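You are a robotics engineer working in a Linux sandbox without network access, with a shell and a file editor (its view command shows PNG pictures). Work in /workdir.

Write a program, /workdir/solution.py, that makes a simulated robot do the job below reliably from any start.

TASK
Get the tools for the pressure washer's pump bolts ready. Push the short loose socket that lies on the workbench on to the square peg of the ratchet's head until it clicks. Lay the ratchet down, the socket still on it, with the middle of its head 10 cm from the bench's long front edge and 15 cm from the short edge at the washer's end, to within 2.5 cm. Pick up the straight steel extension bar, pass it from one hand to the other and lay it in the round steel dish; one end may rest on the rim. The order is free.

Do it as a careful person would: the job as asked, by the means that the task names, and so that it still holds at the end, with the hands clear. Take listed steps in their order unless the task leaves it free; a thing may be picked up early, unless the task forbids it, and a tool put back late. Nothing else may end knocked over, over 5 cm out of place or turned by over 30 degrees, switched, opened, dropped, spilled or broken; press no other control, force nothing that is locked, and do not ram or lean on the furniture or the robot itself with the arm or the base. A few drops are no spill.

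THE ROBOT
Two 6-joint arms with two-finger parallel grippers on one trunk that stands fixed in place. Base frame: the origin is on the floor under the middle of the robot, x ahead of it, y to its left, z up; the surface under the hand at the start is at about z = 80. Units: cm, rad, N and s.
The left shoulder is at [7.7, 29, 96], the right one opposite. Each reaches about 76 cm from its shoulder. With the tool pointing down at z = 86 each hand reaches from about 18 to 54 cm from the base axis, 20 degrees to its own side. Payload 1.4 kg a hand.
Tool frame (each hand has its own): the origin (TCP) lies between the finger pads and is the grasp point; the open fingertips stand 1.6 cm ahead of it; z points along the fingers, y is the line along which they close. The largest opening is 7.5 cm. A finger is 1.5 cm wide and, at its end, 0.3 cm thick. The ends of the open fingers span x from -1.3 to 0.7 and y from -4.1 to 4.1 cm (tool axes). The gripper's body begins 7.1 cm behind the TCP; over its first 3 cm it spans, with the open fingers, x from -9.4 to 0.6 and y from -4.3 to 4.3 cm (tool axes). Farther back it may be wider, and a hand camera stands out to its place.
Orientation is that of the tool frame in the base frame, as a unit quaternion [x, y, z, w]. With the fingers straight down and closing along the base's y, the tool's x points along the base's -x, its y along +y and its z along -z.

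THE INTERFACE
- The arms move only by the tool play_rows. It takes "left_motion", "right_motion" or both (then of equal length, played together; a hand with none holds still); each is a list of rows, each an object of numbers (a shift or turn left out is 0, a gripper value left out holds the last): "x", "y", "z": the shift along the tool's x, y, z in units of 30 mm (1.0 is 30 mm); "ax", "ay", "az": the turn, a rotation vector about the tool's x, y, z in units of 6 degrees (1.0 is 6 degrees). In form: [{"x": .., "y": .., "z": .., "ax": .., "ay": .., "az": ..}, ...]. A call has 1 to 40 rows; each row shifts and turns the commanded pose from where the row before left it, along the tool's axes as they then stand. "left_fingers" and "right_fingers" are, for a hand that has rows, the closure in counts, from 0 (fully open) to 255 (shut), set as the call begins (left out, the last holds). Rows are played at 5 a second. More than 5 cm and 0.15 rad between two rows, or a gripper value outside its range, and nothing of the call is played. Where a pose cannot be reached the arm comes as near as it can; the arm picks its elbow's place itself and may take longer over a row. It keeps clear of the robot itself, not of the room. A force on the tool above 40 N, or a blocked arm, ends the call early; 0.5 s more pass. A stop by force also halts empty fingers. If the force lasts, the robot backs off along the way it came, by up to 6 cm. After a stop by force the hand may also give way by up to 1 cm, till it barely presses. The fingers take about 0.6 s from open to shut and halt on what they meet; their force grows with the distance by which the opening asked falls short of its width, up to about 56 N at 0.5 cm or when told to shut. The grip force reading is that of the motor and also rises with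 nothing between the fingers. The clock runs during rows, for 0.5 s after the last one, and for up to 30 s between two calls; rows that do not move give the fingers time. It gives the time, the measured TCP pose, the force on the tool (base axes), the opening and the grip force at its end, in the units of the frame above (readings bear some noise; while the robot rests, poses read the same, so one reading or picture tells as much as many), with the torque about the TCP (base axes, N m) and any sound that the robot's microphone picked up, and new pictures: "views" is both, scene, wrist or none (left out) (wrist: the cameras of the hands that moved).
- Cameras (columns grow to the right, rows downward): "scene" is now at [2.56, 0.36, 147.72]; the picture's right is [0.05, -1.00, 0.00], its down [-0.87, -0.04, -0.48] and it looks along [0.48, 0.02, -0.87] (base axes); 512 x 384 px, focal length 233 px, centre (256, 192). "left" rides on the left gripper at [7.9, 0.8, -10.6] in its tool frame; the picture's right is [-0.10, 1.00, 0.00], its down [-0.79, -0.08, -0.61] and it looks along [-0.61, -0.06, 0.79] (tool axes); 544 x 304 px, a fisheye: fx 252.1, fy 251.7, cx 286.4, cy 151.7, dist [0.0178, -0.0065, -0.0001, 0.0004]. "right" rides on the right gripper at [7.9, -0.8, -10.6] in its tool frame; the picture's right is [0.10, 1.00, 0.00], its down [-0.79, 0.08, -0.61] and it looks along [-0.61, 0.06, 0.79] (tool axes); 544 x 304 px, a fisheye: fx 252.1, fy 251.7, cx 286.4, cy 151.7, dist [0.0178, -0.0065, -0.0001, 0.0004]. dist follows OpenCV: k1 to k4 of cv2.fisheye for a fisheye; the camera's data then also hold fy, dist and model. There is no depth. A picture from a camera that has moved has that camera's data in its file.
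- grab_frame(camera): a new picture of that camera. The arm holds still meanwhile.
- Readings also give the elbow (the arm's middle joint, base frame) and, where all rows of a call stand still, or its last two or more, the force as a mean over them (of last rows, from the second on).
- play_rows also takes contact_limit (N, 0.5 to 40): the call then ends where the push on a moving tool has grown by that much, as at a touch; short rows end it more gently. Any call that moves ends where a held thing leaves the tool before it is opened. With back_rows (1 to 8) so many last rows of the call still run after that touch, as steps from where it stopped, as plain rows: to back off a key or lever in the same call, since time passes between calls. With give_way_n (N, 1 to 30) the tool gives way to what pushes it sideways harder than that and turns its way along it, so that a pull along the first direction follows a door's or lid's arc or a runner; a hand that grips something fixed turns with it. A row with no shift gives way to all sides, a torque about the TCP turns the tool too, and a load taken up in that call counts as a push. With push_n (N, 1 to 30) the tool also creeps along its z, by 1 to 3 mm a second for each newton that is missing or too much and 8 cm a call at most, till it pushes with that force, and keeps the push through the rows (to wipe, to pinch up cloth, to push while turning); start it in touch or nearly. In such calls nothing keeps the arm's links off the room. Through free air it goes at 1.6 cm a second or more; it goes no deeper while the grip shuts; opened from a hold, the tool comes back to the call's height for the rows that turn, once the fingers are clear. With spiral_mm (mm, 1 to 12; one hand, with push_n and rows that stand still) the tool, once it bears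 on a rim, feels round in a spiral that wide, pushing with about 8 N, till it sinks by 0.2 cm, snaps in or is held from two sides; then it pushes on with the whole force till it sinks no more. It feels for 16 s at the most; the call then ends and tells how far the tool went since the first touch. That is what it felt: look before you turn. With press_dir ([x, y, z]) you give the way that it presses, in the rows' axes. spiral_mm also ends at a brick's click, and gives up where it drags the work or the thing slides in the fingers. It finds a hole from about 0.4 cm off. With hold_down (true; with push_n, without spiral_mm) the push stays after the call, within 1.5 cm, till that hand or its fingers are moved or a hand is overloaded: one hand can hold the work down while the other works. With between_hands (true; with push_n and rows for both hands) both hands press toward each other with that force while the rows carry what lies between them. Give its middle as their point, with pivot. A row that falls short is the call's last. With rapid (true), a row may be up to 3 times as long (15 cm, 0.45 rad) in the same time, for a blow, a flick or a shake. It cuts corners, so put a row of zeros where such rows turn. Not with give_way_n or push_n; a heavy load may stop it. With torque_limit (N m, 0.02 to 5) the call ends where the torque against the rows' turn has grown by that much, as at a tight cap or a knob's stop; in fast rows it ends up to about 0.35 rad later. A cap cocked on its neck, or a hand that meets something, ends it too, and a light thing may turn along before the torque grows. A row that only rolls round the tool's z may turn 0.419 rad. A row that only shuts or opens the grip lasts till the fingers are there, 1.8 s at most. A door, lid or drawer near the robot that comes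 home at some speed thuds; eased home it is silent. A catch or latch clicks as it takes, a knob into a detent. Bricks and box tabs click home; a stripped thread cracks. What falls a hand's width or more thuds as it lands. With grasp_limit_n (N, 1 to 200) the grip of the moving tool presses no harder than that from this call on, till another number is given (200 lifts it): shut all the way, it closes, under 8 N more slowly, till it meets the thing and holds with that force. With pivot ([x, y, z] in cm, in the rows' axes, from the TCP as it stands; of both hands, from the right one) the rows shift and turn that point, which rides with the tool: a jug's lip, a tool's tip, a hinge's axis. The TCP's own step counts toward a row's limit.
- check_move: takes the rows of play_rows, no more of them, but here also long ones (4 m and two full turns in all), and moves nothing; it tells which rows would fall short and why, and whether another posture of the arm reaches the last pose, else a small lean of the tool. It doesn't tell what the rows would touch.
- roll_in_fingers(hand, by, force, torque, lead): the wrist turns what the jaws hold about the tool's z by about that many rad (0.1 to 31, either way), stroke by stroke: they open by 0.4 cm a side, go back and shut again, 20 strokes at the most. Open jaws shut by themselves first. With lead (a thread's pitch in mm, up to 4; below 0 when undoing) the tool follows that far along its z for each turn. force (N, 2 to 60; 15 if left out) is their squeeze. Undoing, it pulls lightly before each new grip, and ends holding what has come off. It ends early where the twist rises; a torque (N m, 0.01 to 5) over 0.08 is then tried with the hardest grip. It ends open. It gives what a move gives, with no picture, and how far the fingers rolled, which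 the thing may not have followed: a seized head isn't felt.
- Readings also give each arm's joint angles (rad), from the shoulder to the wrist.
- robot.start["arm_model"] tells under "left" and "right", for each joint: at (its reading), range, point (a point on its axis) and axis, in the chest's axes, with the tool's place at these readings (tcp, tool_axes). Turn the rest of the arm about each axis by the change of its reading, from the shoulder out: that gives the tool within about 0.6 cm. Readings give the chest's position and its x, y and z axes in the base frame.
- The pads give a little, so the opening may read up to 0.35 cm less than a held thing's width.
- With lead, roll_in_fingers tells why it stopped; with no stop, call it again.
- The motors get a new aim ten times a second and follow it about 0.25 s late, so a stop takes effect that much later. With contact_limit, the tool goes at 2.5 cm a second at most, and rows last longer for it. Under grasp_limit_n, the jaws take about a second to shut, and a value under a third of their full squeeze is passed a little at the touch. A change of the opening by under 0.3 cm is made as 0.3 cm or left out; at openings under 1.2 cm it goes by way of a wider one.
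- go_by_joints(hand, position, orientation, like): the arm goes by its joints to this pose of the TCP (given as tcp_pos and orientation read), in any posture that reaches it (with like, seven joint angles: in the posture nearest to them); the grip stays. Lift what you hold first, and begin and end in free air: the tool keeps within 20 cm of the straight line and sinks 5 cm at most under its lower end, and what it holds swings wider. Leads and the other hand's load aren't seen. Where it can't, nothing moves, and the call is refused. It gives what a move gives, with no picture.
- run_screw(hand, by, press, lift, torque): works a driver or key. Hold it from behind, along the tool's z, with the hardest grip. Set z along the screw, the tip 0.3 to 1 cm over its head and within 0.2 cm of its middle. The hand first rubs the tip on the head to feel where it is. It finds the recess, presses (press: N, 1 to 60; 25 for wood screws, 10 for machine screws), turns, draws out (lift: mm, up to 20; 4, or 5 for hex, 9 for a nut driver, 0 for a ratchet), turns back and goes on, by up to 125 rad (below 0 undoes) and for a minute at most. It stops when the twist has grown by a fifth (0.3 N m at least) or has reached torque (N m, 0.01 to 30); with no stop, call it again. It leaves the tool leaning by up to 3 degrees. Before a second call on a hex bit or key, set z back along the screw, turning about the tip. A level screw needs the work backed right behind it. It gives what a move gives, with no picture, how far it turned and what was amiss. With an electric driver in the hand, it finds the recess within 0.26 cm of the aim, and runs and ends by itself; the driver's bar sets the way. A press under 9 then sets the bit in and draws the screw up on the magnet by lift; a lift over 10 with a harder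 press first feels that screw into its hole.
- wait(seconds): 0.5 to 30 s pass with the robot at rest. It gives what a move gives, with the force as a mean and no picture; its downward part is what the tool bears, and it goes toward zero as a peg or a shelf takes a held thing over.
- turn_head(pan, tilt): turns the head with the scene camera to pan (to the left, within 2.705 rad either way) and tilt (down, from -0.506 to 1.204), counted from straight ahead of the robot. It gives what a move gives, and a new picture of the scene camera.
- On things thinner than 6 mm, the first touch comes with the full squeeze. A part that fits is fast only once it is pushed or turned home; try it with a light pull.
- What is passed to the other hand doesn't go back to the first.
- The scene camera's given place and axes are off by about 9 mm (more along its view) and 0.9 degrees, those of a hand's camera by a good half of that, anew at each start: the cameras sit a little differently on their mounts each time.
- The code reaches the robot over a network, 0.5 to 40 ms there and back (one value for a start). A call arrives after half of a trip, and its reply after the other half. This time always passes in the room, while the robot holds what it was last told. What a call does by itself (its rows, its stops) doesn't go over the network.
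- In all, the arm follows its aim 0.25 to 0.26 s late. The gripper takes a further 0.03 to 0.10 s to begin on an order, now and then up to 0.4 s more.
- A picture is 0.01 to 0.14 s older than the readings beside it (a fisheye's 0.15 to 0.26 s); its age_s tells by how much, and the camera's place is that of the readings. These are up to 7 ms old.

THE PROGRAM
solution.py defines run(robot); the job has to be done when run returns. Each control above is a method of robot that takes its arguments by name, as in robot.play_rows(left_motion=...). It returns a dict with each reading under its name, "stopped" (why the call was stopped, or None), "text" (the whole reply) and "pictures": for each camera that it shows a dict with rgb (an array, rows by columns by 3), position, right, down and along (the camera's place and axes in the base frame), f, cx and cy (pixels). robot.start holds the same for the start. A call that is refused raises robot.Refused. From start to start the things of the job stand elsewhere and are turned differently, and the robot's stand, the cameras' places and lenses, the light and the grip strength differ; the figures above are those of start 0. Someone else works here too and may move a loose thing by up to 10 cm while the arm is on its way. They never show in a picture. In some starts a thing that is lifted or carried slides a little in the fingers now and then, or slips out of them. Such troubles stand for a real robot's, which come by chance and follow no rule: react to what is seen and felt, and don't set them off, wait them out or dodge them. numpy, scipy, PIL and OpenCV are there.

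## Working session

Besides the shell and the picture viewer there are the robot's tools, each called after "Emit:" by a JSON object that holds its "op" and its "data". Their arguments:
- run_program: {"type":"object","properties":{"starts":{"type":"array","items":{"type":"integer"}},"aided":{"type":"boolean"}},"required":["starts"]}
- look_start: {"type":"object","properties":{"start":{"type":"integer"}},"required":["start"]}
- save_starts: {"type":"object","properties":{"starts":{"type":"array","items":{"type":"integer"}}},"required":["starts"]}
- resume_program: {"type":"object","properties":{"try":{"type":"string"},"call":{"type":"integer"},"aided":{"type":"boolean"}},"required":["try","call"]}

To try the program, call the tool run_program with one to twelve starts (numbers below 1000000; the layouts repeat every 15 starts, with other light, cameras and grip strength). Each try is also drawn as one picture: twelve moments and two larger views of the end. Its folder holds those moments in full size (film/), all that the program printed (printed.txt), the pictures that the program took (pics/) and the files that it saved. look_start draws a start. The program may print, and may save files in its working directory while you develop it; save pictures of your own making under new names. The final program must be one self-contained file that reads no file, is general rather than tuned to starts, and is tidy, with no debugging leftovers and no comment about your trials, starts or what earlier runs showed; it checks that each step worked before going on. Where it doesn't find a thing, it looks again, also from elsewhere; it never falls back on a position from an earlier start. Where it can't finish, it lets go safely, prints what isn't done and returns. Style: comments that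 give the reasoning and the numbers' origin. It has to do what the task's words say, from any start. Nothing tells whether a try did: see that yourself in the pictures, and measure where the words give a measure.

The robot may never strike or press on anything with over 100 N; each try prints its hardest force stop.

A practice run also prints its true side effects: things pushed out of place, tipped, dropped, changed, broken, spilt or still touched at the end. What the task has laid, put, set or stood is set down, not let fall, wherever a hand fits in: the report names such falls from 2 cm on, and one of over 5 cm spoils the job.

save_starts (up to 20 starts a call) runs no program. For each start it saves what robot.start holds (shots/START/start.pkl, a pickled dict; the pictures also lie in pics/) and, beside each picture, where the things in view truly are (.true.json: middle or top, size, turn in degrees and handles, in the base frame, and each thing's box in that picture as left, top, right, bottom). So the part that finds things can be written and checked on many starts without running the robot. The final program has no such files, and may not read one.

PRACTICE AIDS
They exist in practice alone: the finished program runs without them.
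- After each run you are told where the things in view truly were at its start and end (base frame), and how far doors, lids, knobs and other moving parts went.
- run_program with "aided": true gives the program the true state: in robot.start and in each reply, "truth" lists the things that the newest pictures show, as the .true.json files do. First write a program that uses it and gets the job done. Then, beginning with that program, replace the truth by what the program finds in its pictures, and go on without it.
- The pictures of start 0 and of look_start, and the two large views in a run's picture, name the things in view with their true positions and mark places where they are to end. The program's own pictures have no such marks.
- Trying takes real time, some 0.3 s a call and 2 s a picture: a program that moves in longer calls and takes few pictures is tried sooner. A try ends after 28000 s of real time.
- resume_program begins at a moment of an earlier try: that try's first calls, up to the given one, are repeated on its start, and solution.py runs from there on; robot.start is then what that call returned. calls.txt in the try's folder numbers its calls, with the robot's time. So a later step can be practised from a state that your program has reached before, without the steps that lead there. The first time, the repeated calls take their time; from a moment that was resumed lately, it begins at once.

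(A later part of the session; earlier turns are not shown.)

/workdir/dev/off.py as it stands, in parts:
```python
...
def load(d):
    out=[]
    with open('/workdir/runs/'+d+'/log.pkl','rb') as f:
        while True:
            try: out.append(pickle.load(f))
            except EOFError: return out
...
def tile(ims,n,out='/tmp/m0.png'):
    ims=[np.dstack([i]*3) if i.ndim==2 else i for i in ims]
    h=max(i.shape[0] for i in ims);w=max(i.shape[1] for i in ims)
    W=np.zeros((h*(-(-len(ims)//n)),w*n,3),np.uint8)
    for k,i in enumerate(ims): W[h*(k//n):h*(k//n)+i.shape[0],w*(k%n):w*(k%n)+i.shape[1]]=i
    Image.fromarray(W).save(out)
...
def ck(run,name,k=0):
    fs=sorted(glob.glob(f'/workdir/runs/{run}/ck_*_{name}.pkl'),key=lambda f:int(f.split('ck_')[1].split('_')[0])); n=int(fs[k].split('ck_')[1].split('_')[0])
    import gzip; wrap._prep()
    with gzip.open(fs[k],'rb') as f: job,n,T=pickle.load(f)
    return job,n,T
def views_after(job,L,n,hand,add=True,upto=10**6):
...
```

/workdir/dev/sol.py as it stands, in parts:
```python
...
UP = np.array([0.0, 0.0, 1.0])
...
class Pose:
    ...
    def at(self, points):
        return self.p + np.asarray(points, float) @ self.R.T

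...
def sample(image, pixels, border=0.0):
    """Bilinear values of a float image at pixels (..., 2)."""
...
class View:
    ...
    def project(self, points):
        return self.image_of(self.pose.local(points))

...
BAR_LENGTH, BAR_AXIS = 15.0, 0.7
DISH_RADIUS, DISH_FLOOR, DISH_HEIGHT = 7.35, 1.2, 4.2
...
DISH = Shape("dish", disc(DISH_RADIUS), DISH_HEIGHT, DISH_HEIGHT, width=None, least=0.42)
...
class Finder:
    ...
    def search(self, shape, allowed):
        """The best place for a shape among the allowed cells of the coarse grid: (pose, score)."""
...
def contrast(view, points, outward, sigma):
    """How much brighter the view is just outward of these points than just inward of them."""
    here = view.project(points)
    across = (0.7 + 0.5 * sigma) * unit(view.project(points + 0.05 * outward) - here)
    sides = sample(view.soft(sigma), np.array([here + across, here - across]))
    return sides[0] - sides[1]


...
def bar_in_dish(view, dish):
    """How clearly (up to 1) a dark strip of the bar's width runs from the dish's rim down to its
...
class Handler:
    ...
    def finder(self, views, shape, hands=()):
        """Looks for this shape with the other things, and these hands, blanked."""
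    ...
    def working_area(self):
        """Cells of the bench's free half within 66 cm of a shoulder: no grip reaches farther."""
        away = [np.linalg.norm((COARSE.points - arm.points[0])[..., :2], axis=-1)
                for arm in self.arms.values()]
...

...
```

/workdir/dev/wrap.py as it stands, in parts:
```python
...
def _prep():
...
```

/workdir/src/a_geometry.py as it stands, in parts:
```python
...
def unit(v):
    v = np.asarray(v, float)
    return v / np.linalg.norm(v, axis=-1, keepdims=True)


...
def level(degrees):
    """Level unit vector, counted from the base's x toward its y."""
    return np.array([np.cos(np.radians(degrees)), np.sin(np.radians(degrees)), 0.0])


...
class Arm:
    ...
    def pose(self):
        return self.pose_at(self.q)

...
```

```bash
            if dropped or caught:
                return head if np.linalg.norm(foot[:2]) < 0.5 else None
            if np.linalg.norm(spots[0] - foot[:2]) < 0.06:
                spots.pop(0)
                if not spots:
                    break
            miss = spots[0] - foot[:2]
            stuck = before is None or np.linalg.norm(foot - before) < 0.04
            command[:2] += unit(miss) * min(3 * np.linalg.norm(miss), 0.35 if stuck else 0.2)
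            command[2] += np.clip(0.08 * (arm.force @ head.R[:, 2] - 3), -0.2, 0.2)   # 3 N slide best
            before = foot
            wiggle = [self.socket_at(frame, command, twist + by) for by in (6, -6, 6, -6, 0)]
            view = body.photograph("right", *wiggle, pace=4.5, touching=True)
        return None

    def push_home(self, head):
        """Pushes along the peg, harder as long as the socket is well on it. True at the click."""
        body, arm = self.body, self.arms["right"]
        body.heard = ""
        body.press("right", arm.pose.shifted(-1.0 * head.R[:, 2]))
        way = (-self.held["right"][1].R[:, 2]).tolist()
        for force in (10, 20, 25, 30):
            body.rest("right", 15, push_n=force, press_dir=way)
            # Under 10 N the arm's give alone reads as 0.3 to 0.4 cm.
            sunk = HEAD.PEG_TOP - head.local(self.load("right").p)[2]
            note("push", force, sunk, arm.force, truth("socket", "ratchet"))
            if "snap" in body.heard or sunk < 0.5:
                break
        body.rest("right", 20, push_n=1, press_dir=way)
        arm.aim = arm.q
        return "snap" in body.heard

    def fit_socket_on(self, turned):
        """True if the socket has clicked on. Both hands still hold."""
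        self.take_socket(turned)
        self.hold_socket_aside()
        self.take_ratchet()
        self.hold_head_ready()
        for twist in (0, 0, -9, 9):     # with the wiggle, as far as the grippers let each other
            head = self.seek_hole(self.find_head(), twist)
            if head and self.push_home(head):
                return True
        return False

    def lay_ratchet(self):
        """The handle points at the bench's corner: only so is all of it on the bench."""
        lying = Pose(BENCH_Z * UP, self.bench.frame.R @ about(UP, -60))
        self.arms["left"].absorb_lag()
        self.lay("left", lying.shifted(self.way_to_place(lying)) @ self.held["left"][1].inverse())

    def way_to_place(self, ratchet):
        """From the middle of the head to where the task wants it."""
        return (self.bench.place(10, 15) - HEAD.resting(ratchet).at(HEAD.MIDDLE)) * [1, 1, 0]

    def ratchet_in_place(self):
        """Of the task's 2.5 cm, one is left for the error of the measurement."""
        way = self.way_to_place(self.locate("left", RATCHET))
        note("laid", way, truth("socket", "ratchet"))
        return np.linalg.norm(way) < 1.5


# ---------------------------------------------------------------- extension bar

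class BarWork(Handler):
    """The dish stands on the right arm's side, so the left hand takes the bar and passes it on."""

    def take_bar(self, hand):
        """Takes it by the half nearer to the shoulder. Where the reach is short the hand comes
        flatter and askew, and the shutting fingers swing the light bar into line."""
        shoulder = self.arms[hand].points[0]

        def grips(place):
            along = place.R[:, 0] * np.sign(place.R[:, 0] @ (place.p - shoulder))
            point = place.p - 4.4 * along + BAR_AXIS * UP
            outward = np.sign(np.cross(along, point - shoulder)[2])
            angles = [(slant, askew) for slant in range(25, 56, 5) for askew in range(0, 36, 5)]
            for slant, askew in sorted(angles, key=lambda a: a[1] + 0.5 * abs(a[0] - 31)):
                gap = 2.8 + askew / 25
                yield over_bench(point, slanted(about(UP, outward * askew) @ along, slant), gap, 0.1), gap

        self.take(hand, BAR, grips, bearing=0.6)
        note("bar grip: slant", angle_between(self.arms[hand].pose.R[:, 2], -UP), heading(facing(self.arms[hand].pose)), self.held[hand][1].inverse().p)

    def fetch_bar(self):
        """Gets the bar into the left hand; if it lies too far, the right one first lays it nearer."""
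        try:
            self.take_bar("left")
        except OutOfReach:
            self.park("left")
            self.take_bar("right")
            self.put_down("right", self.bench.place(9, 34))
            self.park("right")
            self.take_bar("left")

    def sight_bar(self, hand):
        """Notes from the head's camera how the bar sits in the hand: it may have slid or tipped."""
        tool = self.arms[hand].pose
        seen, score = fit_held_bar(self.body.overview(), self.load(hand), tool)
        note("bar sighted", self.load(hand).at([0, 0, BAR_AXIS]), self.load(hand).R[:, 0], "->", seen.at([0, 0, BAR_AXIS]), seen.R[:, 0], score, truth("ext"))
        if score > 0.3:
            self.held[hand] = BAR, tool.inverse() @ seen

    def receiving(self, left):
        """The right tool's grip on the bar that the left one holds from this pose: on the plain
        shaft, and so flat that the grippers' bodies stay half a centimetre apart."""
        bar = left @ self.held["left"][1]
        balls = gripper(0)
        front = (bar.local(left.at(balls[:, :3]))[:, 0] + balls[:, 3]).max()
        return bar @ Pose([max(2.6, front + 1.1), 0, BAR_AXIS], slanted(np.array([-1.0, 0, 0]), 50))

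    def offer_bar(self):
        """Holds the bar out along the bench, as low as both hands have room for."""
        way = -self.bench.frame.R[:, 1]
        axes = about(way, 10) @ about(UP, heading(way))     # leant, to spare the wrists
        for height in np.arange(6, 14, 1.5):
            for depth, width in ((8, 32), (8, 36), (5, 32), (5, 36), (11, 28), (5, 28)):
                left = Pose(self.bench.place(depth, width, height), axes) @ self.held["left"][1].inverse()
                if all(self.room(hand, tool, 4.5, BAR) > 3 and self.height(hand, tool) > 2
                       and self.arms[hand].ease(tool) > 0.2
                       for hand, tool in (("left", left), ("right", self.receiving(left)))):
                    note("offer", depth, width, height)
                    self.lift("left", 2.5)
                    return self.body.move("left", *self.over("left", left), pace=1.2)
        raise Setback("there is no room to pass the bar")

    def pass_bar(self):
        body, left, right = self.body, self.arms["left"], self.arms["right"]
        self.offer_bar()
        for lower in (0.0, 1.0, -1.0):      # its height is what the head's camera tells least
            self.sight_bar("left")
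            grip = self.receiving(left.pose).shifted(-lower * UP)
            body.look("right", *self.over("right", grip.shifted(-6 * grip.R[:, 2])))
            body.fingers("right", 4.5, rows=2)
            body.move("right", grip, pace=1.0)
            body.settle("right", grip)
            body.fingers("right", 0, rows=6)
            note("both", right.gap, left.gap, right.force, left.force, self.load("left").local(right.pose.p), truth("ext"))
            if self.holds("right", BAR):
                bar = grip.inverse() @ self.load("left") @ Pose(np.zeros(3), about(UP, 180))
                self.held["right"] = BAR, bar.shifted(-lower * grip.R[2])
                return self.let_go("left", 4.5)
            self.let_go("right", 4.5)
            self.park("right")
        raise Setback("the right hand keeps missing the bar")

    def lay_bar(self):
        """The bar is longer than the dish's floor. It goes in as it will rest, its far end on the
        floor and its near end on the rim, and without pressing, which would tip the light dish."""
        arm, dish = self.arms["right"], self.locate("right", DISH)
        slope = np.degrees(np.arctan2(DISH_HEIGHT - DISH_FLOOR, DISH_RADIUS + BAR_TIP_IN_DISH))

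        def goal_for(yaw):
            axes = about(UP, yaw) @ about([0, 1, 0], slope)
            tip = dish.p + BAR_TIP_IN_DISH * level(yaw) + (DISH_FLOOR + BAR_AXIS) * UP
            return Pose(tip - axes @ [BAR_LENGTH / 2, 0, BAR_AXIS], axes) @ self.held["right"][1].inverse()

        yaw = 0.5 * heading(dish.p - arm.points[0])
        goal, gap = self.choose("right", DISH, [(goal_for(yaw + by), 2.4) for by in (0, 20, -20, 40, -40, 70)])
        note("dish goal", goal.p, arm.ease(goal))
        self.body.move("right", self.raised("right", goal), pace=1.5)
        self.set_down("right", goal, 0.4)
        note(truth("ext", "steel"))
        self.let_go("right", gap, backward=0.0)

    def bar_lies_in_dish(self):
        dish = self.locate("right", DISH)
        score = bar_in_dish(self.body.survey.views[-1], dish)
        note("in dish", score, truth("ext", "steel"))
        self.park("right")
        return score > 0.45


# ---------------------------------------------------------------- the job

class Job(RatchetWork, BarWork):
    # Shifts of the cameras' stations, so that each new round looks from elsewhere.
    SHIFTS = np.array([(0, 0, 0), (2, 5, 2), (-2, -5, 3)], float)

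    def __init__(self, robot):
        super().__init__(Body(robot))
        self.socket_on = self.ratchet_laid = self.bar_passed = self.bar_laid = False
        self.misfits = 0    # grips with which the socket did not go on

    def get_bearings(self, round_):
        self.body.calibrate(self.SHIFTS[round_])
        self.take_stock(self.body.survey.views, (DISH, RATCHET, BAR, SOCKET))

    def look_round(self, round_):
        """After a setback nothing is taken to lie where it did."""
        body, shift = self.body, self.SHIFTS[round_ % len(self.SHIFTS)]
        views = [view for hand in HANDS for view in body.tour(hand, body.CALIBRATION[::2], shift, body.look)]
        loose = [DISH, RATCHET] + [BAR] * (not self.bar_laid) + [SOCKET] * (not self.socket_on)
        self.take_stock(views + [body.overview()], loose)

    def ready_ratchet(self, round_):
        self.ratchet_laid = False
        if round_:
            self.look_round(round_)
        if not self.socket_on:
            # Each grip covers 30 of the square's 90 degrees.
            self.socket_on = self.fit_socket_on(turned=30 if self.misfits >= 2 else 0)
            if not self.socket_on:
                self.misfits += 1
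                raise Setback("the socket does not go on to the peg")
            self.let_go("right", 3.5)
            self.park("right")
            self.lay_ratchet()
        elif not self.ratchet_in_place():
            self.take_ratchet()
            self.lay_ratchet()
        else:
            self.ratchet_laid = True
            return
        self.ratchet_laid = self.ratchet_in_place()
        if not self.ratchet_laid:
            raise Setback("the ratchet lies off its place")

    def ready_bar(self, round_):
        if round_:
            self.look_round(round_)
        if not self.bar_passed:
            self.fetch_bar()
            self.pass_bar()
            self.bar_passed = True
            self.park("left")
            self.sight_bar("right")
        elif BAR in self.places:
            self.take_bar("right")      # once passed, it does not go back to the left hand
            self.lift("right", 2.5)
        if "right" in self.held:
            self.lay_bar()
        self.bar_laid = self.bar_lies_in_dish()
        if not self.bar_laid:
            raise Setback("the bar is not to be seen in the dish")

    def clear_hands(self):
        """The right hand goes first, as it may be holding the socket over the ratchet."""
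        for hand in ("right", "left"):
            for _ in range(3):
                if self.survives(self.clear_hand, hand):
                    break

    def survives(self, step, *arguments):
        try:
            step(*arguments)
            return True
        except (Setback, self.body.robot.Refused) as trouble:
            print(f"Setback: {trouble}.")
            return False

    def attempt(self, step, rounds):
        for round_ in range(rounds):
            if self.survives(step, round_):
                return True
            self.clear_hands()
        return False

    def do(self):
        if self.attempt(self.get_bearings, len(self.SHIFTS)):
            self.attempt(self.ready_ratchet, 6)
            self.attempt(self.ready_bar, 5)
            if self.ratchet_laid:       # someone may have moved it since
                self.attempt(self.ready_ratchet, 3)
            self.clear_hands()
        parts = {"push the socket on to the ratchet": self.socket_on,
                 "lay the ratchet in its place": self.ratchet_laid,
                 "pass the extension bar from hand to hand": self.bar_passed,
                 "lay the extension bar in the dish": self.bar_laid}
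        undone = [part for part, done in parts.items() if not done]
        print("Not done: " + "; ".join(undone) + "." if undone else "The job is done.")
E
python3 - <<'E'
import re
p='/workdir/src/a_geometry.py'; s=open(p).read()
s=s.replace('''SIDE = {"left": 1.0, "right": -1.0}     # sign of y on each arm's own side
''','''OTHER = {"left": "right", "right": "left"}
SIDE = {"left": 1.0, "right": -1.0}     # sign of y on each arm's own side
''')
open(p,'w').write(s)
p='/workdir/src/e_handling.py'; s=open(p).read()
s=s.replace('''        return (self.bench.covers(COARSE.points, 0.0) & (np.min(away, 0) < 66)
                & ~self.bench.covers(COARSE.points, FREE_DEPTH, sides=False))''','''        depth = self.bench.frame.local(COARSE.points)[..., 0]
        return self.bench.covers(COARSE.points, 0.0) & (depth < FREE_DEPTH) & (np.min(away, 0) < 66)''')
s=s.replace('''        """Finds what lies about. The larger things go first, as the smaller fit into their parts."""
        self.places.clear()
        for shape in sorted(shapes, key=lambda shape: -len(shape.spots) * shape.radius):''','''        """Finds these things. The larger must come first, as the smaller fit into their parts."""
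        self.places.clear()
        for shape in shapes:''')
open(p,'w').write(s)
p='/workdir/src/c_things.py'; s=open(p).read()
s=s.replace('''# neck toward the head, and its top allows for the socket; the bar's x runs from its middle
# toward the thick end.''','''# neck toward the head, the bar's from its middle toward the thick end.''')
s=s.replace("1.45, 4.8, width=1.15","1.45, 3.3, width=1.15")
s=s.replace('''DISH_RADIUS, DISH_FLOOR, DISH_HEIGHT = 7.35, 1.2, 4.2
''','''DISH_RADIUS, DISH_FLOOR, DISH_HEIGHT = 7.35, 1.2, 4.2
BAR_TIP_IN_DISH = 5.3   # from the dish's middle: a centimetre short of its wall
''')
s=s.replace('''def bar_in_dish(view, dish):''','''def fit_held_bar(view, bar, tool):
    """Tips a held bar about the line between the pads, and slides it, till its free part meets a
    strip of steel between wood in the view: (pose, score up to 1). Sideways the strip may be
    off by what the two frames differ."""
    pivot = bar.at([bar.local(tool.p)[0], 0, BAR_AXIS])
    lengths = np.arange(2.5, BAR_LENGTH, 0.2)       # nearer than that the fingers are in the way
    best = (0.0, bar, 0)
    for tip in np.arange(-35, 35.1, 1.0):
        axes = about(tool.R[:, 1], tip) @ bar.R
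        line = pivot + lengths[:, None] * axes[:, 0]
        across = unit(np.cross(axes[:, 0], pivot - view.pose.p))
        steel = sample(view.steel, view.project(line + np.arange(-2, 2.1, 0.2)[:, None, None] * across))
        ridge = steel[6:-6] - np.maximum(steel[:-12], steel[12:])
        gain = np.cumsum(ridge - 0.2, axis=1)
        row, end = np.unravel_index(gain.argmax(), gain.shape)
        if gain.max() > best[0]:
            seen = Pose(line[end] - axes @ [BAR_LENGTH / 2, 0, BAR_AXIS], axes)
            best = (gain.max(), seen, ridge[row, :end + 1].mean() * (lengths[end] > 6))
    return best[1:]


def bar_in_dish(view, dish):''')
s=s.replace('''    def resting(self, ratchet, roll):
        """Where the head is if the ratchet lies on the bench at this pose."""
        return ratchet @ Pose([NECK_TO_PEG, -0.5 * np.sin(np.radians(roll)), self.HEIGHT],
                              about([1, 0, 0], roll))
''','''    def resting(self, ratchet, roll=ROLL):
        """Where the head is if the ratchet lies on the bench at this pose."""
        return ratchet @ Pose([NECK_TO_PEG, -0.5 * np.sin(np.radians(roll)), self.HEIGHT],
                              about([1, 0, 0], roll))

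    def carrier(self, head):
        """The ratchet's frame that goes with this head."""
        return head @ self.resting(Pose(np.zeros(3))).inverse()
''')
open(p,'w').write(s)
p='/workdir/dev/wrap.py'; s=open(p).read()
s=s.replace("STEPS=('fit_socket_on','take_ratchet','find_head','lay_ratchet','take_bar','pass_bar','lay_bar','recover')","STEPS=('fit_socket_on','take_ratchet','find_head','lay_ratchet','fetch_bar','pass_bar','lay_bar','look_round','clear_hands')")
open(p,'w').write(s)
E
rm -f runs/0[0-2]*/ck_*.pkl runs/03[01]*/ck_*.pkl; dev/go.sh && python3 -c "import sys; sys.path.insert(0,'dev'); import sol; print(len(sol.RATCHET.filling), len(sol.DISH.filling), len(sol.BAR.filling), len(sol.SOCKET.filling))"; cat solution.py
```

```text
139 734 71 42
import sys; sys.path.insert(0,'/workdir/dev')
from wrap import *
def run(robot): go(robot,'''job.do()''',None)
```

Emit:
{"op": "run_program", "data": {"starts": [103,200], "aided": true}}

```text
start 103: the program ran to its end; ended at 315 s after 131 calls; force stops 0; side effects: none; picture: runs/033_start103/film.png
truly, at the start (base frame, cm): ratchet middle [51.5, 0.2, 81.6], turned -90.0 degrees; workbench top [78.2, -52.4, 80.0], turned -90.0 degrees; extension bar middle [41.8, -23.8, 80.7], turned -91.0 degrees; steel parts dish middle [59.0, -22.0, 82.1], turned -90.0 degrees; socket middle [45.0, -5.0, 81.3], turned -90.0 degrees
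truly, at the end (base frame, cm): ratchet middle [42.9, 13.6, 81.6], turned -59.0 degrees; workbench top [78.2, -52.4, 80.0], turned -90.0 degrees; extension bar middle [56.9, -21.7, 83.6], turned -176.0 degrees; steel parts dish middle [59.0, -22.0, 82.1], turned -90.0 degrees; socket middle [46.5, 6.3, 83.3], turned -60.0 degrees
truly, parts that move: right washer wheel turns from 0 (shut) to 360 (open) degrees: 0 at the start, 0 to 0 on the way, 0 at the end; old pump inlet nut turns from 0 (shut) to 360 (open) degrees: -0 at the start, -0 to -0 on the way, -0 at the end; right engine lug slides from 0 (shut) to 0 (open) mm: 0 at the start, 0 to 0 on the way, 0 at the end

start 200: the program ran to its end; ended at 387 s after 141 calls; force stops 0; side effects: none; picture: runs/033_start200/film.png
truly, at the start (base frame, cm): ratchet middle [46.3, 4.4, 81.6], turned -90.0 degrees; workbench top [73.2, -52.4, 80.0], turned -90.0 degrees; extension bar middle [36.8, -23.8, 80.7], turned -91.0 degrees; steel parts dish middle [54.0, -22.0, 82.1], turned -90.0 degrees; socket middle [40.0, -5.0, 81.3], turned -90.0 degrees; pump bolt middle [69.5, 8.8, 80.6], turned -138.0 degrees; right washer wheel middle [73.5, -21.4, 95.3], turned to 0.0 degrees (shut 0.0, open 360.0)
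truly, at the end (base frame, cm): ratchet middle [38.7, 13.3, 81.6], turned -61.0 degrees; workbench top [73.2, -52.4, 80.0], turned -90.0 degrees; extension bar middle [52.1, -21.8, 83.7], turned 116.0 degrees; steel parts dish middle [54.0, -22.0, 82.1], turned -90.0 degrees; socket middle [42.1, 5.9, 83.3], turned -61.0 degrees
truly, parts that move: right washer wheel turns from 0 (shut) to 360 (open) degrees: 0 at the start, 0 to 0 on the way, 0 at the end; old pump inlet nut turns from 0 (shut) to 360 (open) degrees: -0 at the start, -0 to -0 on the way, -0 at the end
```

```bash
cd /workdir && cat runs/033_start103/dev.txt | cut -c1-250; echo; cat runs/033_start200/dev.txt | cut -c1-250
```

```text
#16 calibrated [[52, 130, 185, 224, 268, 251], [292, 318, 321, 317, 321, 242]] 0.21
#16 stock dish [ 59.26 -23.06  80.  ] 0.0 0.62
#16 stock ratchet [52.29 -1.66 80.  ] -91.5 0.72
#16 stock extension bar [ 42.75 -24.63  80.  ] -5.25 0.74
#16 stock socket [45.62 -5.71 80.  ] 0.0 0.81
#16 >>> fit_socket_on t 45.5
#17 locate socket [45.68 -5.71 80.  ] 0.0 0.87 [('sock', [45.0, -5.0, 81.3], -90.0, 0)]
   [#18 check_move] every row is in reach
#19 last look socket rise 3.0 shift [-0.11 -0.02  0.  ] 0.82 [('sock', [45.0, -5.0, 81.3], -90.0, 0)]
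#26 grasped 1.86 [ 0.06  0.06 -0.27] [('sock', [45.0, -4.8, 81.4], -90.0, 1)]
#27 socket in hand [ 0.05 -0.    2.06] [ 0.01 -0.    2.06] 0.89
#27 carry right rise 1.5
#30 >>> take_ratchet t 88.4
#31 locate ratchet [52.25 -1.79 80.  ] -91.25 0.68 [('ratc', [51.5, 0.2, 81.6], -90.0, 23)]
   [#32 check_move] every row is in reach
#33 last look ratchet rise 3.0 shift [ 0.03 -0.    0.  ] 0.7 [('ratc', [51.5, 0.2, 81.6], -90.0, 23)]
#40 grasped 1.75 [-0.01 -0.04 -0.05] [('ratc', [51.4, 0.2, 81.6], -90.0, 23)]
#44 locate ratchet [52.19 -1.72 80.  ] -91.13 0.68 [('ratc', [51.4, 0.2, 81.6], -90.0, 23)]
   [#45 check_move] every row is in reach
#46 last look ratchet rise 3.0 shift [ 0.06 -0.    0.  ] 0.7 [('ratc', [51.4, 0.2, 81.6], -90.0, 23)]
#51 grasped 1.73 [0.13 0.04 0.04] [('ratc', [51.4, 0.2, 81.6], -90.0, 22)]
#51 carry left rise 1.5
#59 set down left [ 0.83 -0.74 -0.  ] [ 2.5 -1.7  2.9]
#59 >>> find_head t 145.9
#63 head [45.73 -9.93 82.65] 14.62 [(array([45.74, -9.63, 82.15]), np.float32(1.32), np.float64(23.6)), (array([45.75, -9.62, 82.15]), np.float32(1.33), np.float64(19.9))] -78.08 [('ratc', [43.5, -1.0, 81.6], -77.0, 20)]
#67 socket in hand [ 0.01 -0.    2.06] [0.02 0.   2.06] 0.9
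#68 landed -0.11 [45.62 -9.63 82.1 ] lag [ 0.22 -0.21 -0.34]
#68 slide [ 0.22 -0.17 -0.06] foot [-0.11  0.12  1.08] dark 0.81 to (0, 0.04) F [-2.4 -1.1  4.9] [('sock', [44.5, -8.9, 84.4], -77.0, 20)]
#69 slide [ 0.51 -0.38  0.14] foot [0.02 0.01 0.91] dark 0.72 to (0, 0.04) F [0.6 0.5 3. ] [('sock', [44.6, -9.1, 84.2], -77.0, 21)]
#70 slide [ 0.46 -0.57  0.11] foot [-0.   -0.02  0.82] dark 0.72 to (0, -0.06) F [1.6 0.1 2.3] [('sock', [44.6, -9.1, 84.1], -77.0, 21)]
#72 push 10 0.67 [-9.6 -4.2 11. ] [('ratc', [43.6, -1.0, 81.6], -76.0, 20), ('sock', [44.8, -9.0, 83.8], -77.0, 20)]
   [#73 play_rows] heard: snap
#73 push 20 1.5 [-11.2  -5.1  18.9] [('ratc', [43.9, -0.8, 81.6], -75.0, 20), ('sock', [45.4, -8.8, 83.3], -76.0, 20)]
#78 >>> lay_ratchet t 191.6
#78 carry left rise 1.5
#87 set down left [ 0.23  0.02 -0.04] [-0.9  0.2  1.3]
#91 locate ratchet [44.28 12.47 80.  ] -60.12 0.75 [('ratc', [42.9, 13.6, 81.6], -59.0, 23)]
#91 laid [-0.3 -0.2 -0. ] [('ratc', [42.9, 13.6, 81.6], -59.0, 23), ('sock', [46.5, 6.3, 83.3], -60.0, 23)]
#91 >>> fetch_bar t 215.0
#92 locate extension bar [ 43.64 -25.    80.  ] -6.75 0.71 [('exte', [41.8, -23.8, 80.7], -91.0, 91)]
   [#93 check_move] every row is in reach
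#94 last look extension bar rise 6.44 shift [-0.05 -0.41  0.  ] 0.81 [('exte', [41.8, -23.8, 80.7], -91.0, 91)]
#102 grasped 1.08 [ 0.16 -0.45  0.58] [('exte', [41.7, -25.2, 80.8], -44.0, 92)]
#102 bar grip: slant 56.63 -16.36 [-5.29  0.02  2.09]
#102 >>> pass_bar t 243.5
#102 offer 5 32 9.0
   [#107 grab_frame] taken
#107 bar sighted [41.8  -9.94 90.16] [-0. -1.  0.] -> [41.86 -9.24 89.76] [ 0.01 -1.   -0.08] 0.94 [('exte', [40.8, -7.7, 90.6], -7.0, 91)]
#112 both 1.25 1.08 [-2.2 -0.4  0.7] [-0.8 -0.2  0.8] [ 2.62 -0.42  0.92] [('exte', [41.1, -7.6, 90.6], -6.0, 91)]
   [#117 grab_frame] taken
#117 bar sighted [41.92 -9.2  89.31] [-0.01  1.    0.08] -> [41.92 -8.32 89.32] [-0.01  1.    0.06] 0.96 [('exte', [40.9, -7.7, 90.2], -10.0, 92)]
#117 >>> lay_bar t 276.5
#118 locate dish [ 58.94 -23.24  80.  ] 0.0 0.72 []
   [#119 check_move] every row is in reach
#119 dish goal [ 53.48 -23.33  84.64] 0.69
#124 set down right [-0.02 -0.03 -0.24] [ 0.8 -0.7  0.5]
#124 [('exte', [57.0, -21.9, 84.2], -180.0, 108), ('stee', [59.0, -22.0, 82.1], -90.0, 0)]
#128 locate dish [ 59.11 -23.26  80.  ] 0.0 0.6 []
#128 in dish 0.56 [('exte', [56.9, -21.7, 83.6], -176.0, 104), ('stee', [59.0, -22.0, 82.1], -90.0, 0)]
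#130 locate ratchet [44.35 12.32 80.  ] -60.5 0.75 [('ratc', [42.9, 13.6, 81.6], -59.0, 23)]
#130 laid [-0.33 -0.03 -0.  ] [('ratc', [42.9, 13.6, 81.6], -59.0, 23), ('sock', [46.5, 6.3, 83.3], -60.0, 23)]
#130 >>> clear_hands t 307.1
The job is done.
calls 131 real time 711 cpu 63

#16 calibrated [[63, 121, 172, 236, 267, 179], [295, 312, 306, 324, 312, 258]] 0.3
#16 stock dish [ 54.48 -20.8   80.  ] 0.0 0.65
#16 stock ratchet [46.29  4.44 80.  ] -89.0 0.72
#16 stock extension bar [ 38.1  -23.11  80.  ] -2.75 0.71
#16 stock socket [40.11 -4.08 80.  ] 0.0 0.8
#16 >>> fit_socket_on t 45.0
#17 locate socket [40.22 -4.02 80.  ] 0.0 0.86 [('sock', [40.0, -5.0, 81.3], -90.0, 0)]
   [#18 check_move] every row is in reach
#19 last look socket rise 3.0 shift [-0.04  0.    0.  ] 0.79 [('sock', [40.0, -5.0, 81.3], -90.0, 0)]
#23 grasped 1.87 [-0.01 -0.07 -0.02] [('sock', [40.0, -5.0, 81.4], -90.0, 0)]
#24 socket in hand [-0.01  0.    2.28] [-0.05  0.    2.28] 0.89
#24 carry right rise 1.5
#27 >>> take_ratchet t 85.8
#28 locate ratchet [46.4  4.4 80. ] -88.25 0.75 [('ratc', [46.3, 4.4, 81.6], -90.0, 23)]
   [#29 check_move] every row is in reach
#30 last look ratchet rise 3.0 shift [-0.09 -0.    0.  ] 0.71 [('ratc', [46.3, 4.4, 81.6], -90.0, 23)]
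#36 grasped 1.16 [ 0.04 -0.1   0.06] [('ratc', [46.3, 4.4, 81.6], -91.0, 17)]
#36 carry left rise 1.5
#44 set down left [ 0.65 -0.41  0.02] [-0.2  1.4  6.5]
#44 >>> find_head t 119.4
#47 head [40.29 -7.94 82.46] 13.88 [(array([40.21, -7.48, 82.15]), np.float32(1.61), np.float64(11.4)), (array([40.21, -7.48, 82.15]), np.float32(1.61), np.float64(11.4))] -76.61 [('ratc', [38.6, -0.6, 81.6], -79.0, 12)]
#51 socket in hand [-0.05  0.    2.28] [-0.06  0.    2.28] 0.92
#52 landed -0.02 [40.22 -7.47 82.15] lag [-0.23 -0.11 -0.11]
#52 slide [-0.23 -0.07  0.17] foot [-0.06  0.16  1.08] dark 0.95 to (0, 0.04) F [-3.  -2.1  3.8] [('sock', [39.7, -8.6, 84.5], -78.0, 12)]
#53 slide [-0.08 -0.39  0.29] foot [0.01 0.03 0.86] dark 0.95 to (0, 0.04) F [ 0.3 -0.9  1.7] [('sock', [39.7, -8.7, 84.3], -79.0, 12)]
#55 push 10 0.65 [-1.1 -0.1 11.8] [('ratc', [38.6, -0.7, 81.6], -79.0, 12), ('sock', [39.7, -8.7, 84.0], -79.0, 12)]
   [#56 play_rows] heard: snap
#56 push 20 1.27 [-6.2 -2.1 20.5] [('ratc', [38.6, -0.7, 81.6], -79.0, 12), ('sock', [39.9, -8.7, 83.4], -78.0, 12)]
#61 >>> lay_ratchet t 162.2
#61 carry left rise 1.5
#71 set down left [ 0.5  -0.25  0.14] [-0.9 -0.2  1.3]
#75 locate ratchet [38.85 13.83 80.  ] -59.37 0.76 [('ratc', [38.7, 13.3, 81.6], -61.0, 23)]
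#75 laid [-0.71  0.15 -0.  ] [('ratc', [38.7, 13.3, 81.6], -61.0, 23), ('sock', [42.1, 5.9, 83.3], -61.0, 23)]
#75 >>> fetch_bar t 186.4
#76 locate extension bar [ 38.56 -23.16  80.  ] -3.63 0.79 [('exte', [36.8, -23.8, 80.7], -91.0, 91)]
   [#77 check_move] left hand would fall short: row 1, 2 (row 1: the arm would meet the robot's body; short by 0.6 cm and 0.07 rad; no clear posture reaches the last pose from here; it does with the tool turned by [-0.157, 0.017, -0.209] rad about th
   [#78 check_move] every row is in reach
#79 last look extension bar rise 5.19 shift [-0.01 -0.21  0.  ] 0.84 [('exte', [36.8, -23.8, 80.7], -91.0, 91)]
   [#81 play_rows] left hand out of reach, approached as far as the arm can: row 3 (row 3: the arm would meet the robot's body; short by 1.0 cm and 0.0 rad)
Setback: the left hand was held up on its way.
#81 >>> clear_hands t 207.3
#85 >>> look_round t 219.4
Setback: the right hand cannot reach [ 11.2 -26.3  99. ].
#89 >>> clear_hands t 234.9
#89 >>> look_round t 234.9
Setback: the right hand cannot reach [  6.8 -29.6 100. ].
#93 >>> clear_hands t 252.9
#93 >>> look_round t 252.9
   [#102 grab_frame] taken
#102 stock dish [ 54.54 -20.76  80.  ] 0.0 0.68
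#102 stock ratchet [39.09 13.32 80.  ] -59.75 0.66
#102 stock extension bar [ 38.05 -23.1   80.  ] -3.0 0.64
#102 >>> fetch_bar t 284.1
#103 locate extension bar [ 38.47 -23.2   80.  ] -3.75 0.79 [('exte', [36.8, -23.8, 80.7], -91.0, 91)]
   [#104 check_move] left hand would fall short: row 1, 2 (row 1: the arm would meet the robot's body; short by 0.8 cm and 0.07 rad; no clear posture reaches the last pose from here; it does with the tool turned by [-0.157, 0.017, -0.209] rad about t
   [#105 check_move] left hand would fall short: row 2 (row 2: the arm would meet the robot's body; short by 5.0 cm and 0.0 rad; no clear posture reaches the last pose from here; it does with the tool turned by [-0.157, 0.035, -0.209] rad about the b
   [#106 check_move] every row is in reach
#107 last look extension bar rise 4.0 shift [-0.01 -0.08  0.  ] 0.83 [('exte', [36.8, -23.8, 80.7], -91.0, 91)]
#112 grasped 1.1 [ 0.06 -0.35  0.14] [('exte', [36.8, -25.2, 80.7], -109.0, 91)]
#112 bar grip: slant 45.93 -18.61 [-5.21  0.01  1.79]
#112 >>> pass_bar t 315.6
#112 offer 5 36 6.0
   [#117 grab_frame] taken
#117 bar sighted [ 36.42 -12.58  87.21] [ 0.03 -1.    0.  ] -> [ 36.51 -12.74  86.65] [ 0.04 -0.99 -0.1 ] 0.74 [('exte', [35.6, -12.5, 87.2], -179.0, 91)]
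#122 both 1.44 1.09 [-0.2 -0.5  0.5] [-0.7  0.1  0.8] [ 2.65 -0.45  0.89] [('exte', [35.9, -12.4, 87.2], -178.0, 91)]
   [#127 grab_frame] taken
#127 bar sighted [ 36.74 -12.69  86.41] [-0.05  0.99  0.09] -> [ 36.75 -11.96  86.19] [-0.03  1.    0.01] 0.97 [('exte', [35.8, -12.6, 87.0], -176.0, 92)]
#127 >>> lay_bar t 349.2
#128 locate dish [ 54.46 -20.91  80.  ] 0.0 0.73 []
   [#129 check_move] every row is in reach
#129 dish goal [ 49.16 -21.03  84.55] 0.82
#134 set down right [ 0.15  0.03 -0.22] [-0.9 -1.5  1.4]
#134 [('exte', [52.3, -21.8, 84.0], 116.0, 106), ('stee', [54.0, -22.0, 82.1], -90.0, 0)]
#138 locate dish [ 54.56 -20.93  80.  ] 0.0 0.64 []
#138 in dish 0.51 [('exte', [52.1, -21.8, 83.7], 116.0, 103), ('stee', [54.0, -22.0, 82.1], -90.0, 0)]
#140 locate ratchet [39.16 13.51 80.  ] -59.75 0.75 [('ratc', [38.7, 13.3, 81.6], -61.0, 23)]
#140 laid [-0.98  0.49 -0.  ] [('ratc', [38.7, 13.3, 81.6], -61.0, 23), ('sock', [42.1, 5.9, 83.3], -61.0, 23)]
#140 >>> clear_hands t 379.5
The job is done.
calls 141 real time 789 cpu 92
```

```bash
cd /workdir && cat > /tmp/t1.py <<'E'
import sys; sys.path.insert(0,'/workdir/dev')
from off import *
for run,i in (('033_start103',40),('033_start103',51),('029_start103',33),('033_start200',36)):
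    L=load(run); r=L[i][2]; R=Rotation.from_quat(r['left_orientation']).as_matrix(); print(run,r['left_tcp_pos'],R[:,2],R[:,1],r['left_finger_gap'],r['left_grip_force'])
ims=[]
for run,ii in (('033_start103',(107,117,118,128)),('033_start200',(117,127,128,138))):
    L=load(run)
    for i in ii:
        p=L[i][2]['pictures']; k=list(p)[0]; im=p[k]['rgb']
        if k=='scene': im=cv2.resize(im[150:302,130:402],None,fx=2,fy=2,interpolation=cv2.INTER_CUBIC)
        ims.append(im)
tile(ims,2)
E
python3 /tmp/t1.py
```

```text
033_start103 [51.76, 1.48, 81.79] [ 0.15 -0.58 -0.8 ] [ 0.97 -0.05  0.22] 1.75 59.3
033_start103 [51.87, 1.59, 81.82] [ 0.15 -0.58 -0.8 ] [ 0.97 -0.05  0.22] 1.73 59.1
029_start103 [51.89, 1.38, 81.95] [ 0.15 -0.58 -0.8 ] [ 0.97 -0.05  0.22] 1.16 58.8
033_start200 [46.1, 4.65, 83.04] [ 0.22 -0.62 -0.76] [ 0.96 -0.    0.28] 1.16 50.7
```

View /tmp/m0.png

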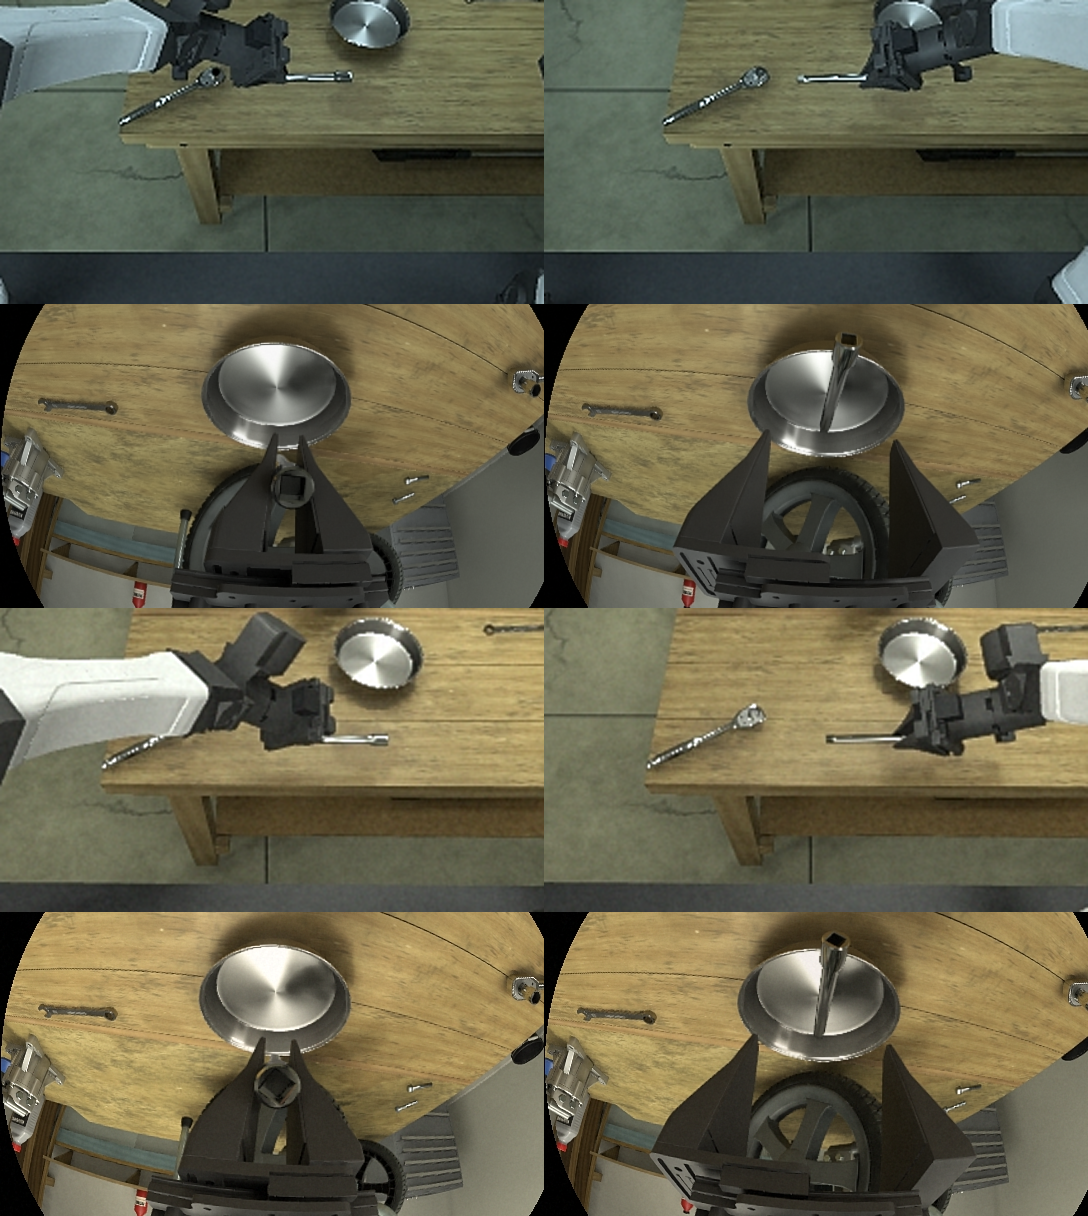

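```bash
cd /workdir && cat > /tmp/t2.py <<'E'
import sys; sys.path.insert(0,'/workdir/dev')
from off import *
import wrap; wrap._prep()
D=pickle.load(open('/tmp/dishviews.pkl','rb'))
print(len(D), [type(x) for x in D[0]])
for d in D: print([x if not isinstance(x,(View,Pose)) else '.' for x in d], end=' ')
out=[]
for run,ii in (('033_start103',(118,128)),('033_start200',(128,138))):
    job,n,T=ck(run,'lay_bar'); L=load(run)
    for i,v,_ in views_after(job,L,n,'right'):
        if i in ii:
            job.held.clear()
            p,s=job.finder([v],DISH).search(DISH,job.working_area()); v.grains={}; out.append((run,i==ii[1],v,p)); print(run,i,p.p,s,bar_in_dish(v,p))
pickle.dump(out,open('/tmp/dishviews2.pkl','wb'))
E
python3 /tmp/t2.py
```

```text
13 [<class 'str'>, <class 'sol.Bench'>, <class 'sol.Pose'>, <class 'sol.View'>, <class 'sol.View'>]
['029_start100', <sol.Bench object at 0x7f9cff8aae40>, '.', '.', '.'] ['029_start101', <sol.Bench object at 0x7f9cedc8ca50>, '.', '.', '.'] ['029_start102', <sol.Bench object at 0x7f9cedc8ce10>, '.', '.', '.'] ['029_start104', <sol.Bench object at 0x7f9cee1f6d70>, '.', '.', '.'] ['029_start105', <sol.Bench object at 0x7f9cee1f6fd0>, '.', '.', '.'] ['029_start106', <sol.Bench object at 0x7f9cedc84710>, '.', '.', '.'] ['029_start107', <sol.Bench object at 0x7f9cee13a9c0>, '.', '.', '.'] ['029_start108', <sol.Bench object at 0x7f9cee13abe0>, '.', '.', '.'] ['029_start109', <sol.Bench object at 0x7f9cedc01050>, '.', '.', '.'] ['029_start110', <sol.Bench object at 0x7f9cedc01750>, '.', '.', '.'] ['029_start111', <sol.Bench object at 0x7f9cedbb2210>, '.', '.', '.'] ['028_start44', <sol.Bench object at 0x7f9cedbb23f0>, '.', '.', '.'] ['028_start3', <sol.Bench object at 0x7f9cedbf26d0>, '.', '.', '.'] 033_start103 118 [ 58.91 -23.31  80.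  ] 0.7130186183853954 0.20997076
033_start103 128 [ 59.11 -23.26  80.  ] 0.5965320600545875 0.5601203
033_start200 128 [ 54.4  -20.96  80.  ] 0.7239875927470901 0.24167812
033_start200 138 [ 54.56 -20.93  80.  ] 0.6443902606005779 0.51413053
```

```bash
cd /workdir && cat > /tmp/t3.py <<'E'
import sys; sys.path.insert(0,'/workdir/dev')
from off import *
import wrap; wrap._prep()
D=pickle.load(open('/tmp/dishviews.pkl','rb')); D2=pickle.load(open('/tmp/dishviews2.pkl','rb'))
E=[(d[3],d[2]) for d in D]+[(d[2],d[3]) for d in D2 if not d[1]]
P=[(d[4],d[2]) for d in D]+[(d[2],d[3]) for d in D2 if d[1]]
def f(view,dish,half,signed,scale,lo=0.1,hi=0.8):
    shares, best = np.linspace(lo, hi, 24)[:, None], 0.0
    for yaw in np.arange(-60,61,2):
        high = dish.at(-DISH_RADIUS * level(yaw) + (DISH_HEIGHT + BAR_AXIS) * UP)
        for aside in np.arange(-3, 3.1, 0.25):
            low = dish.at(5 * level(yaw) + aside * level(yaw + 90) + (DISH_FLOOR + BAR_AXIS) * UP)
            axis = low + shares * (high - low)
            across = unit(np.cross(high - low, view.pose.p - axis))
            outward = np.array([across, -across])
            c=contrast(view, axis + half * outward, outward, 0.7)
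            flanks = np.tanh((c if signed else np.abs(c)) / scale)
            best = max(best, (flanks * sample(view.clear, view.project(axis))).mean(1).min())
    return best
for a in ((0.62,1,0.3),(0.55,1,0.3),(0.48,1,0.3),(0.4,1,0.3),(0.48,1,0.5),(0.48,0,0.3)):
    print(a); print('  E',np.array([f(v,d,*a) for v,d in E])); print('  P',np.array([f(v,d,*a) for v,d in P]))
E
time python3 /tmp/t3.py
```

```text
(0.62, 1, 0.3)
  E [0.21 0.19 0.19 0.19 0.16 0.19 0.23 0.21 0.15 0.2  0.21 0.18 0.17 0.21 0.24]
  P [0.44 0.69 0.74 0.76 0.85 0.52 0.85 0.57 0.84 0.84 0.7  0.86 0.6  0.53 0.5 ]
(0.55, 1, 0.3)
  E [0.2  0.19 0.2  0.19 0.16 0.19 0.23 0.2  0.15 0.19 0.22 0.18 0.15 0.2  0.23]
  P [0.43 0.73 0.77 0.77 0.78 0.46 0.78 0.59 0.82 0.74 0.83 0.83 0.67 0.71 0.75]
(0.48, 1, 0.3)
  E [0.19 0.18 0.18 0.18 0.16 0.18 0.23 0.19 0.14 0.18 0.22 0.18 0.15 0.19 0.22]
  P [0.32 0.68 0.67 0.73 0.64 0.31 0.42 0.52 0.69 0.62 0.62 0.7  0.51 0.58 0.54]
(0.4, 1, 0.3)
  E [0.17 0.18 0.2  0.17 0.15 0.17 0.21 0.17 0.13 0.16 0.21 0.16 0.14 0.17 0.19]
  P [0.28 0.45 0.46 0.42 0.45 0.34 0.59 0.5  0.45 0.37 0.43 0.45 0.41 0.25 0.64]
(0.48, 1, 0.5)
  E [0.14 0.11 0.12 0.11 0.1  0.11 0.14 0.12 0.09 0.11 0.14 0.11 0.1  0.12 0.14]
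  P [0.28 0.53 0.5  0.55 0.46 0.22 0.32 0.38 0.53 0.48 0.49 0.52 0.41 0.41 0.41]
(0.48, 0, 0.3)
  E [0.28 0.23 0.34 0.26 0.24 0.33 0.23 0.36 0.19 0.28 0.3  0.22 0.27 0.28 0.28]
  P [0.57 0.74 0.69 0.73 0.64 0.6  0.72 0.65 0.69 0.67 0.71 0.7  0.67 0.64 0.71]
real	2m12.608s
user	2m12.190s
sys	0m0.364s
```

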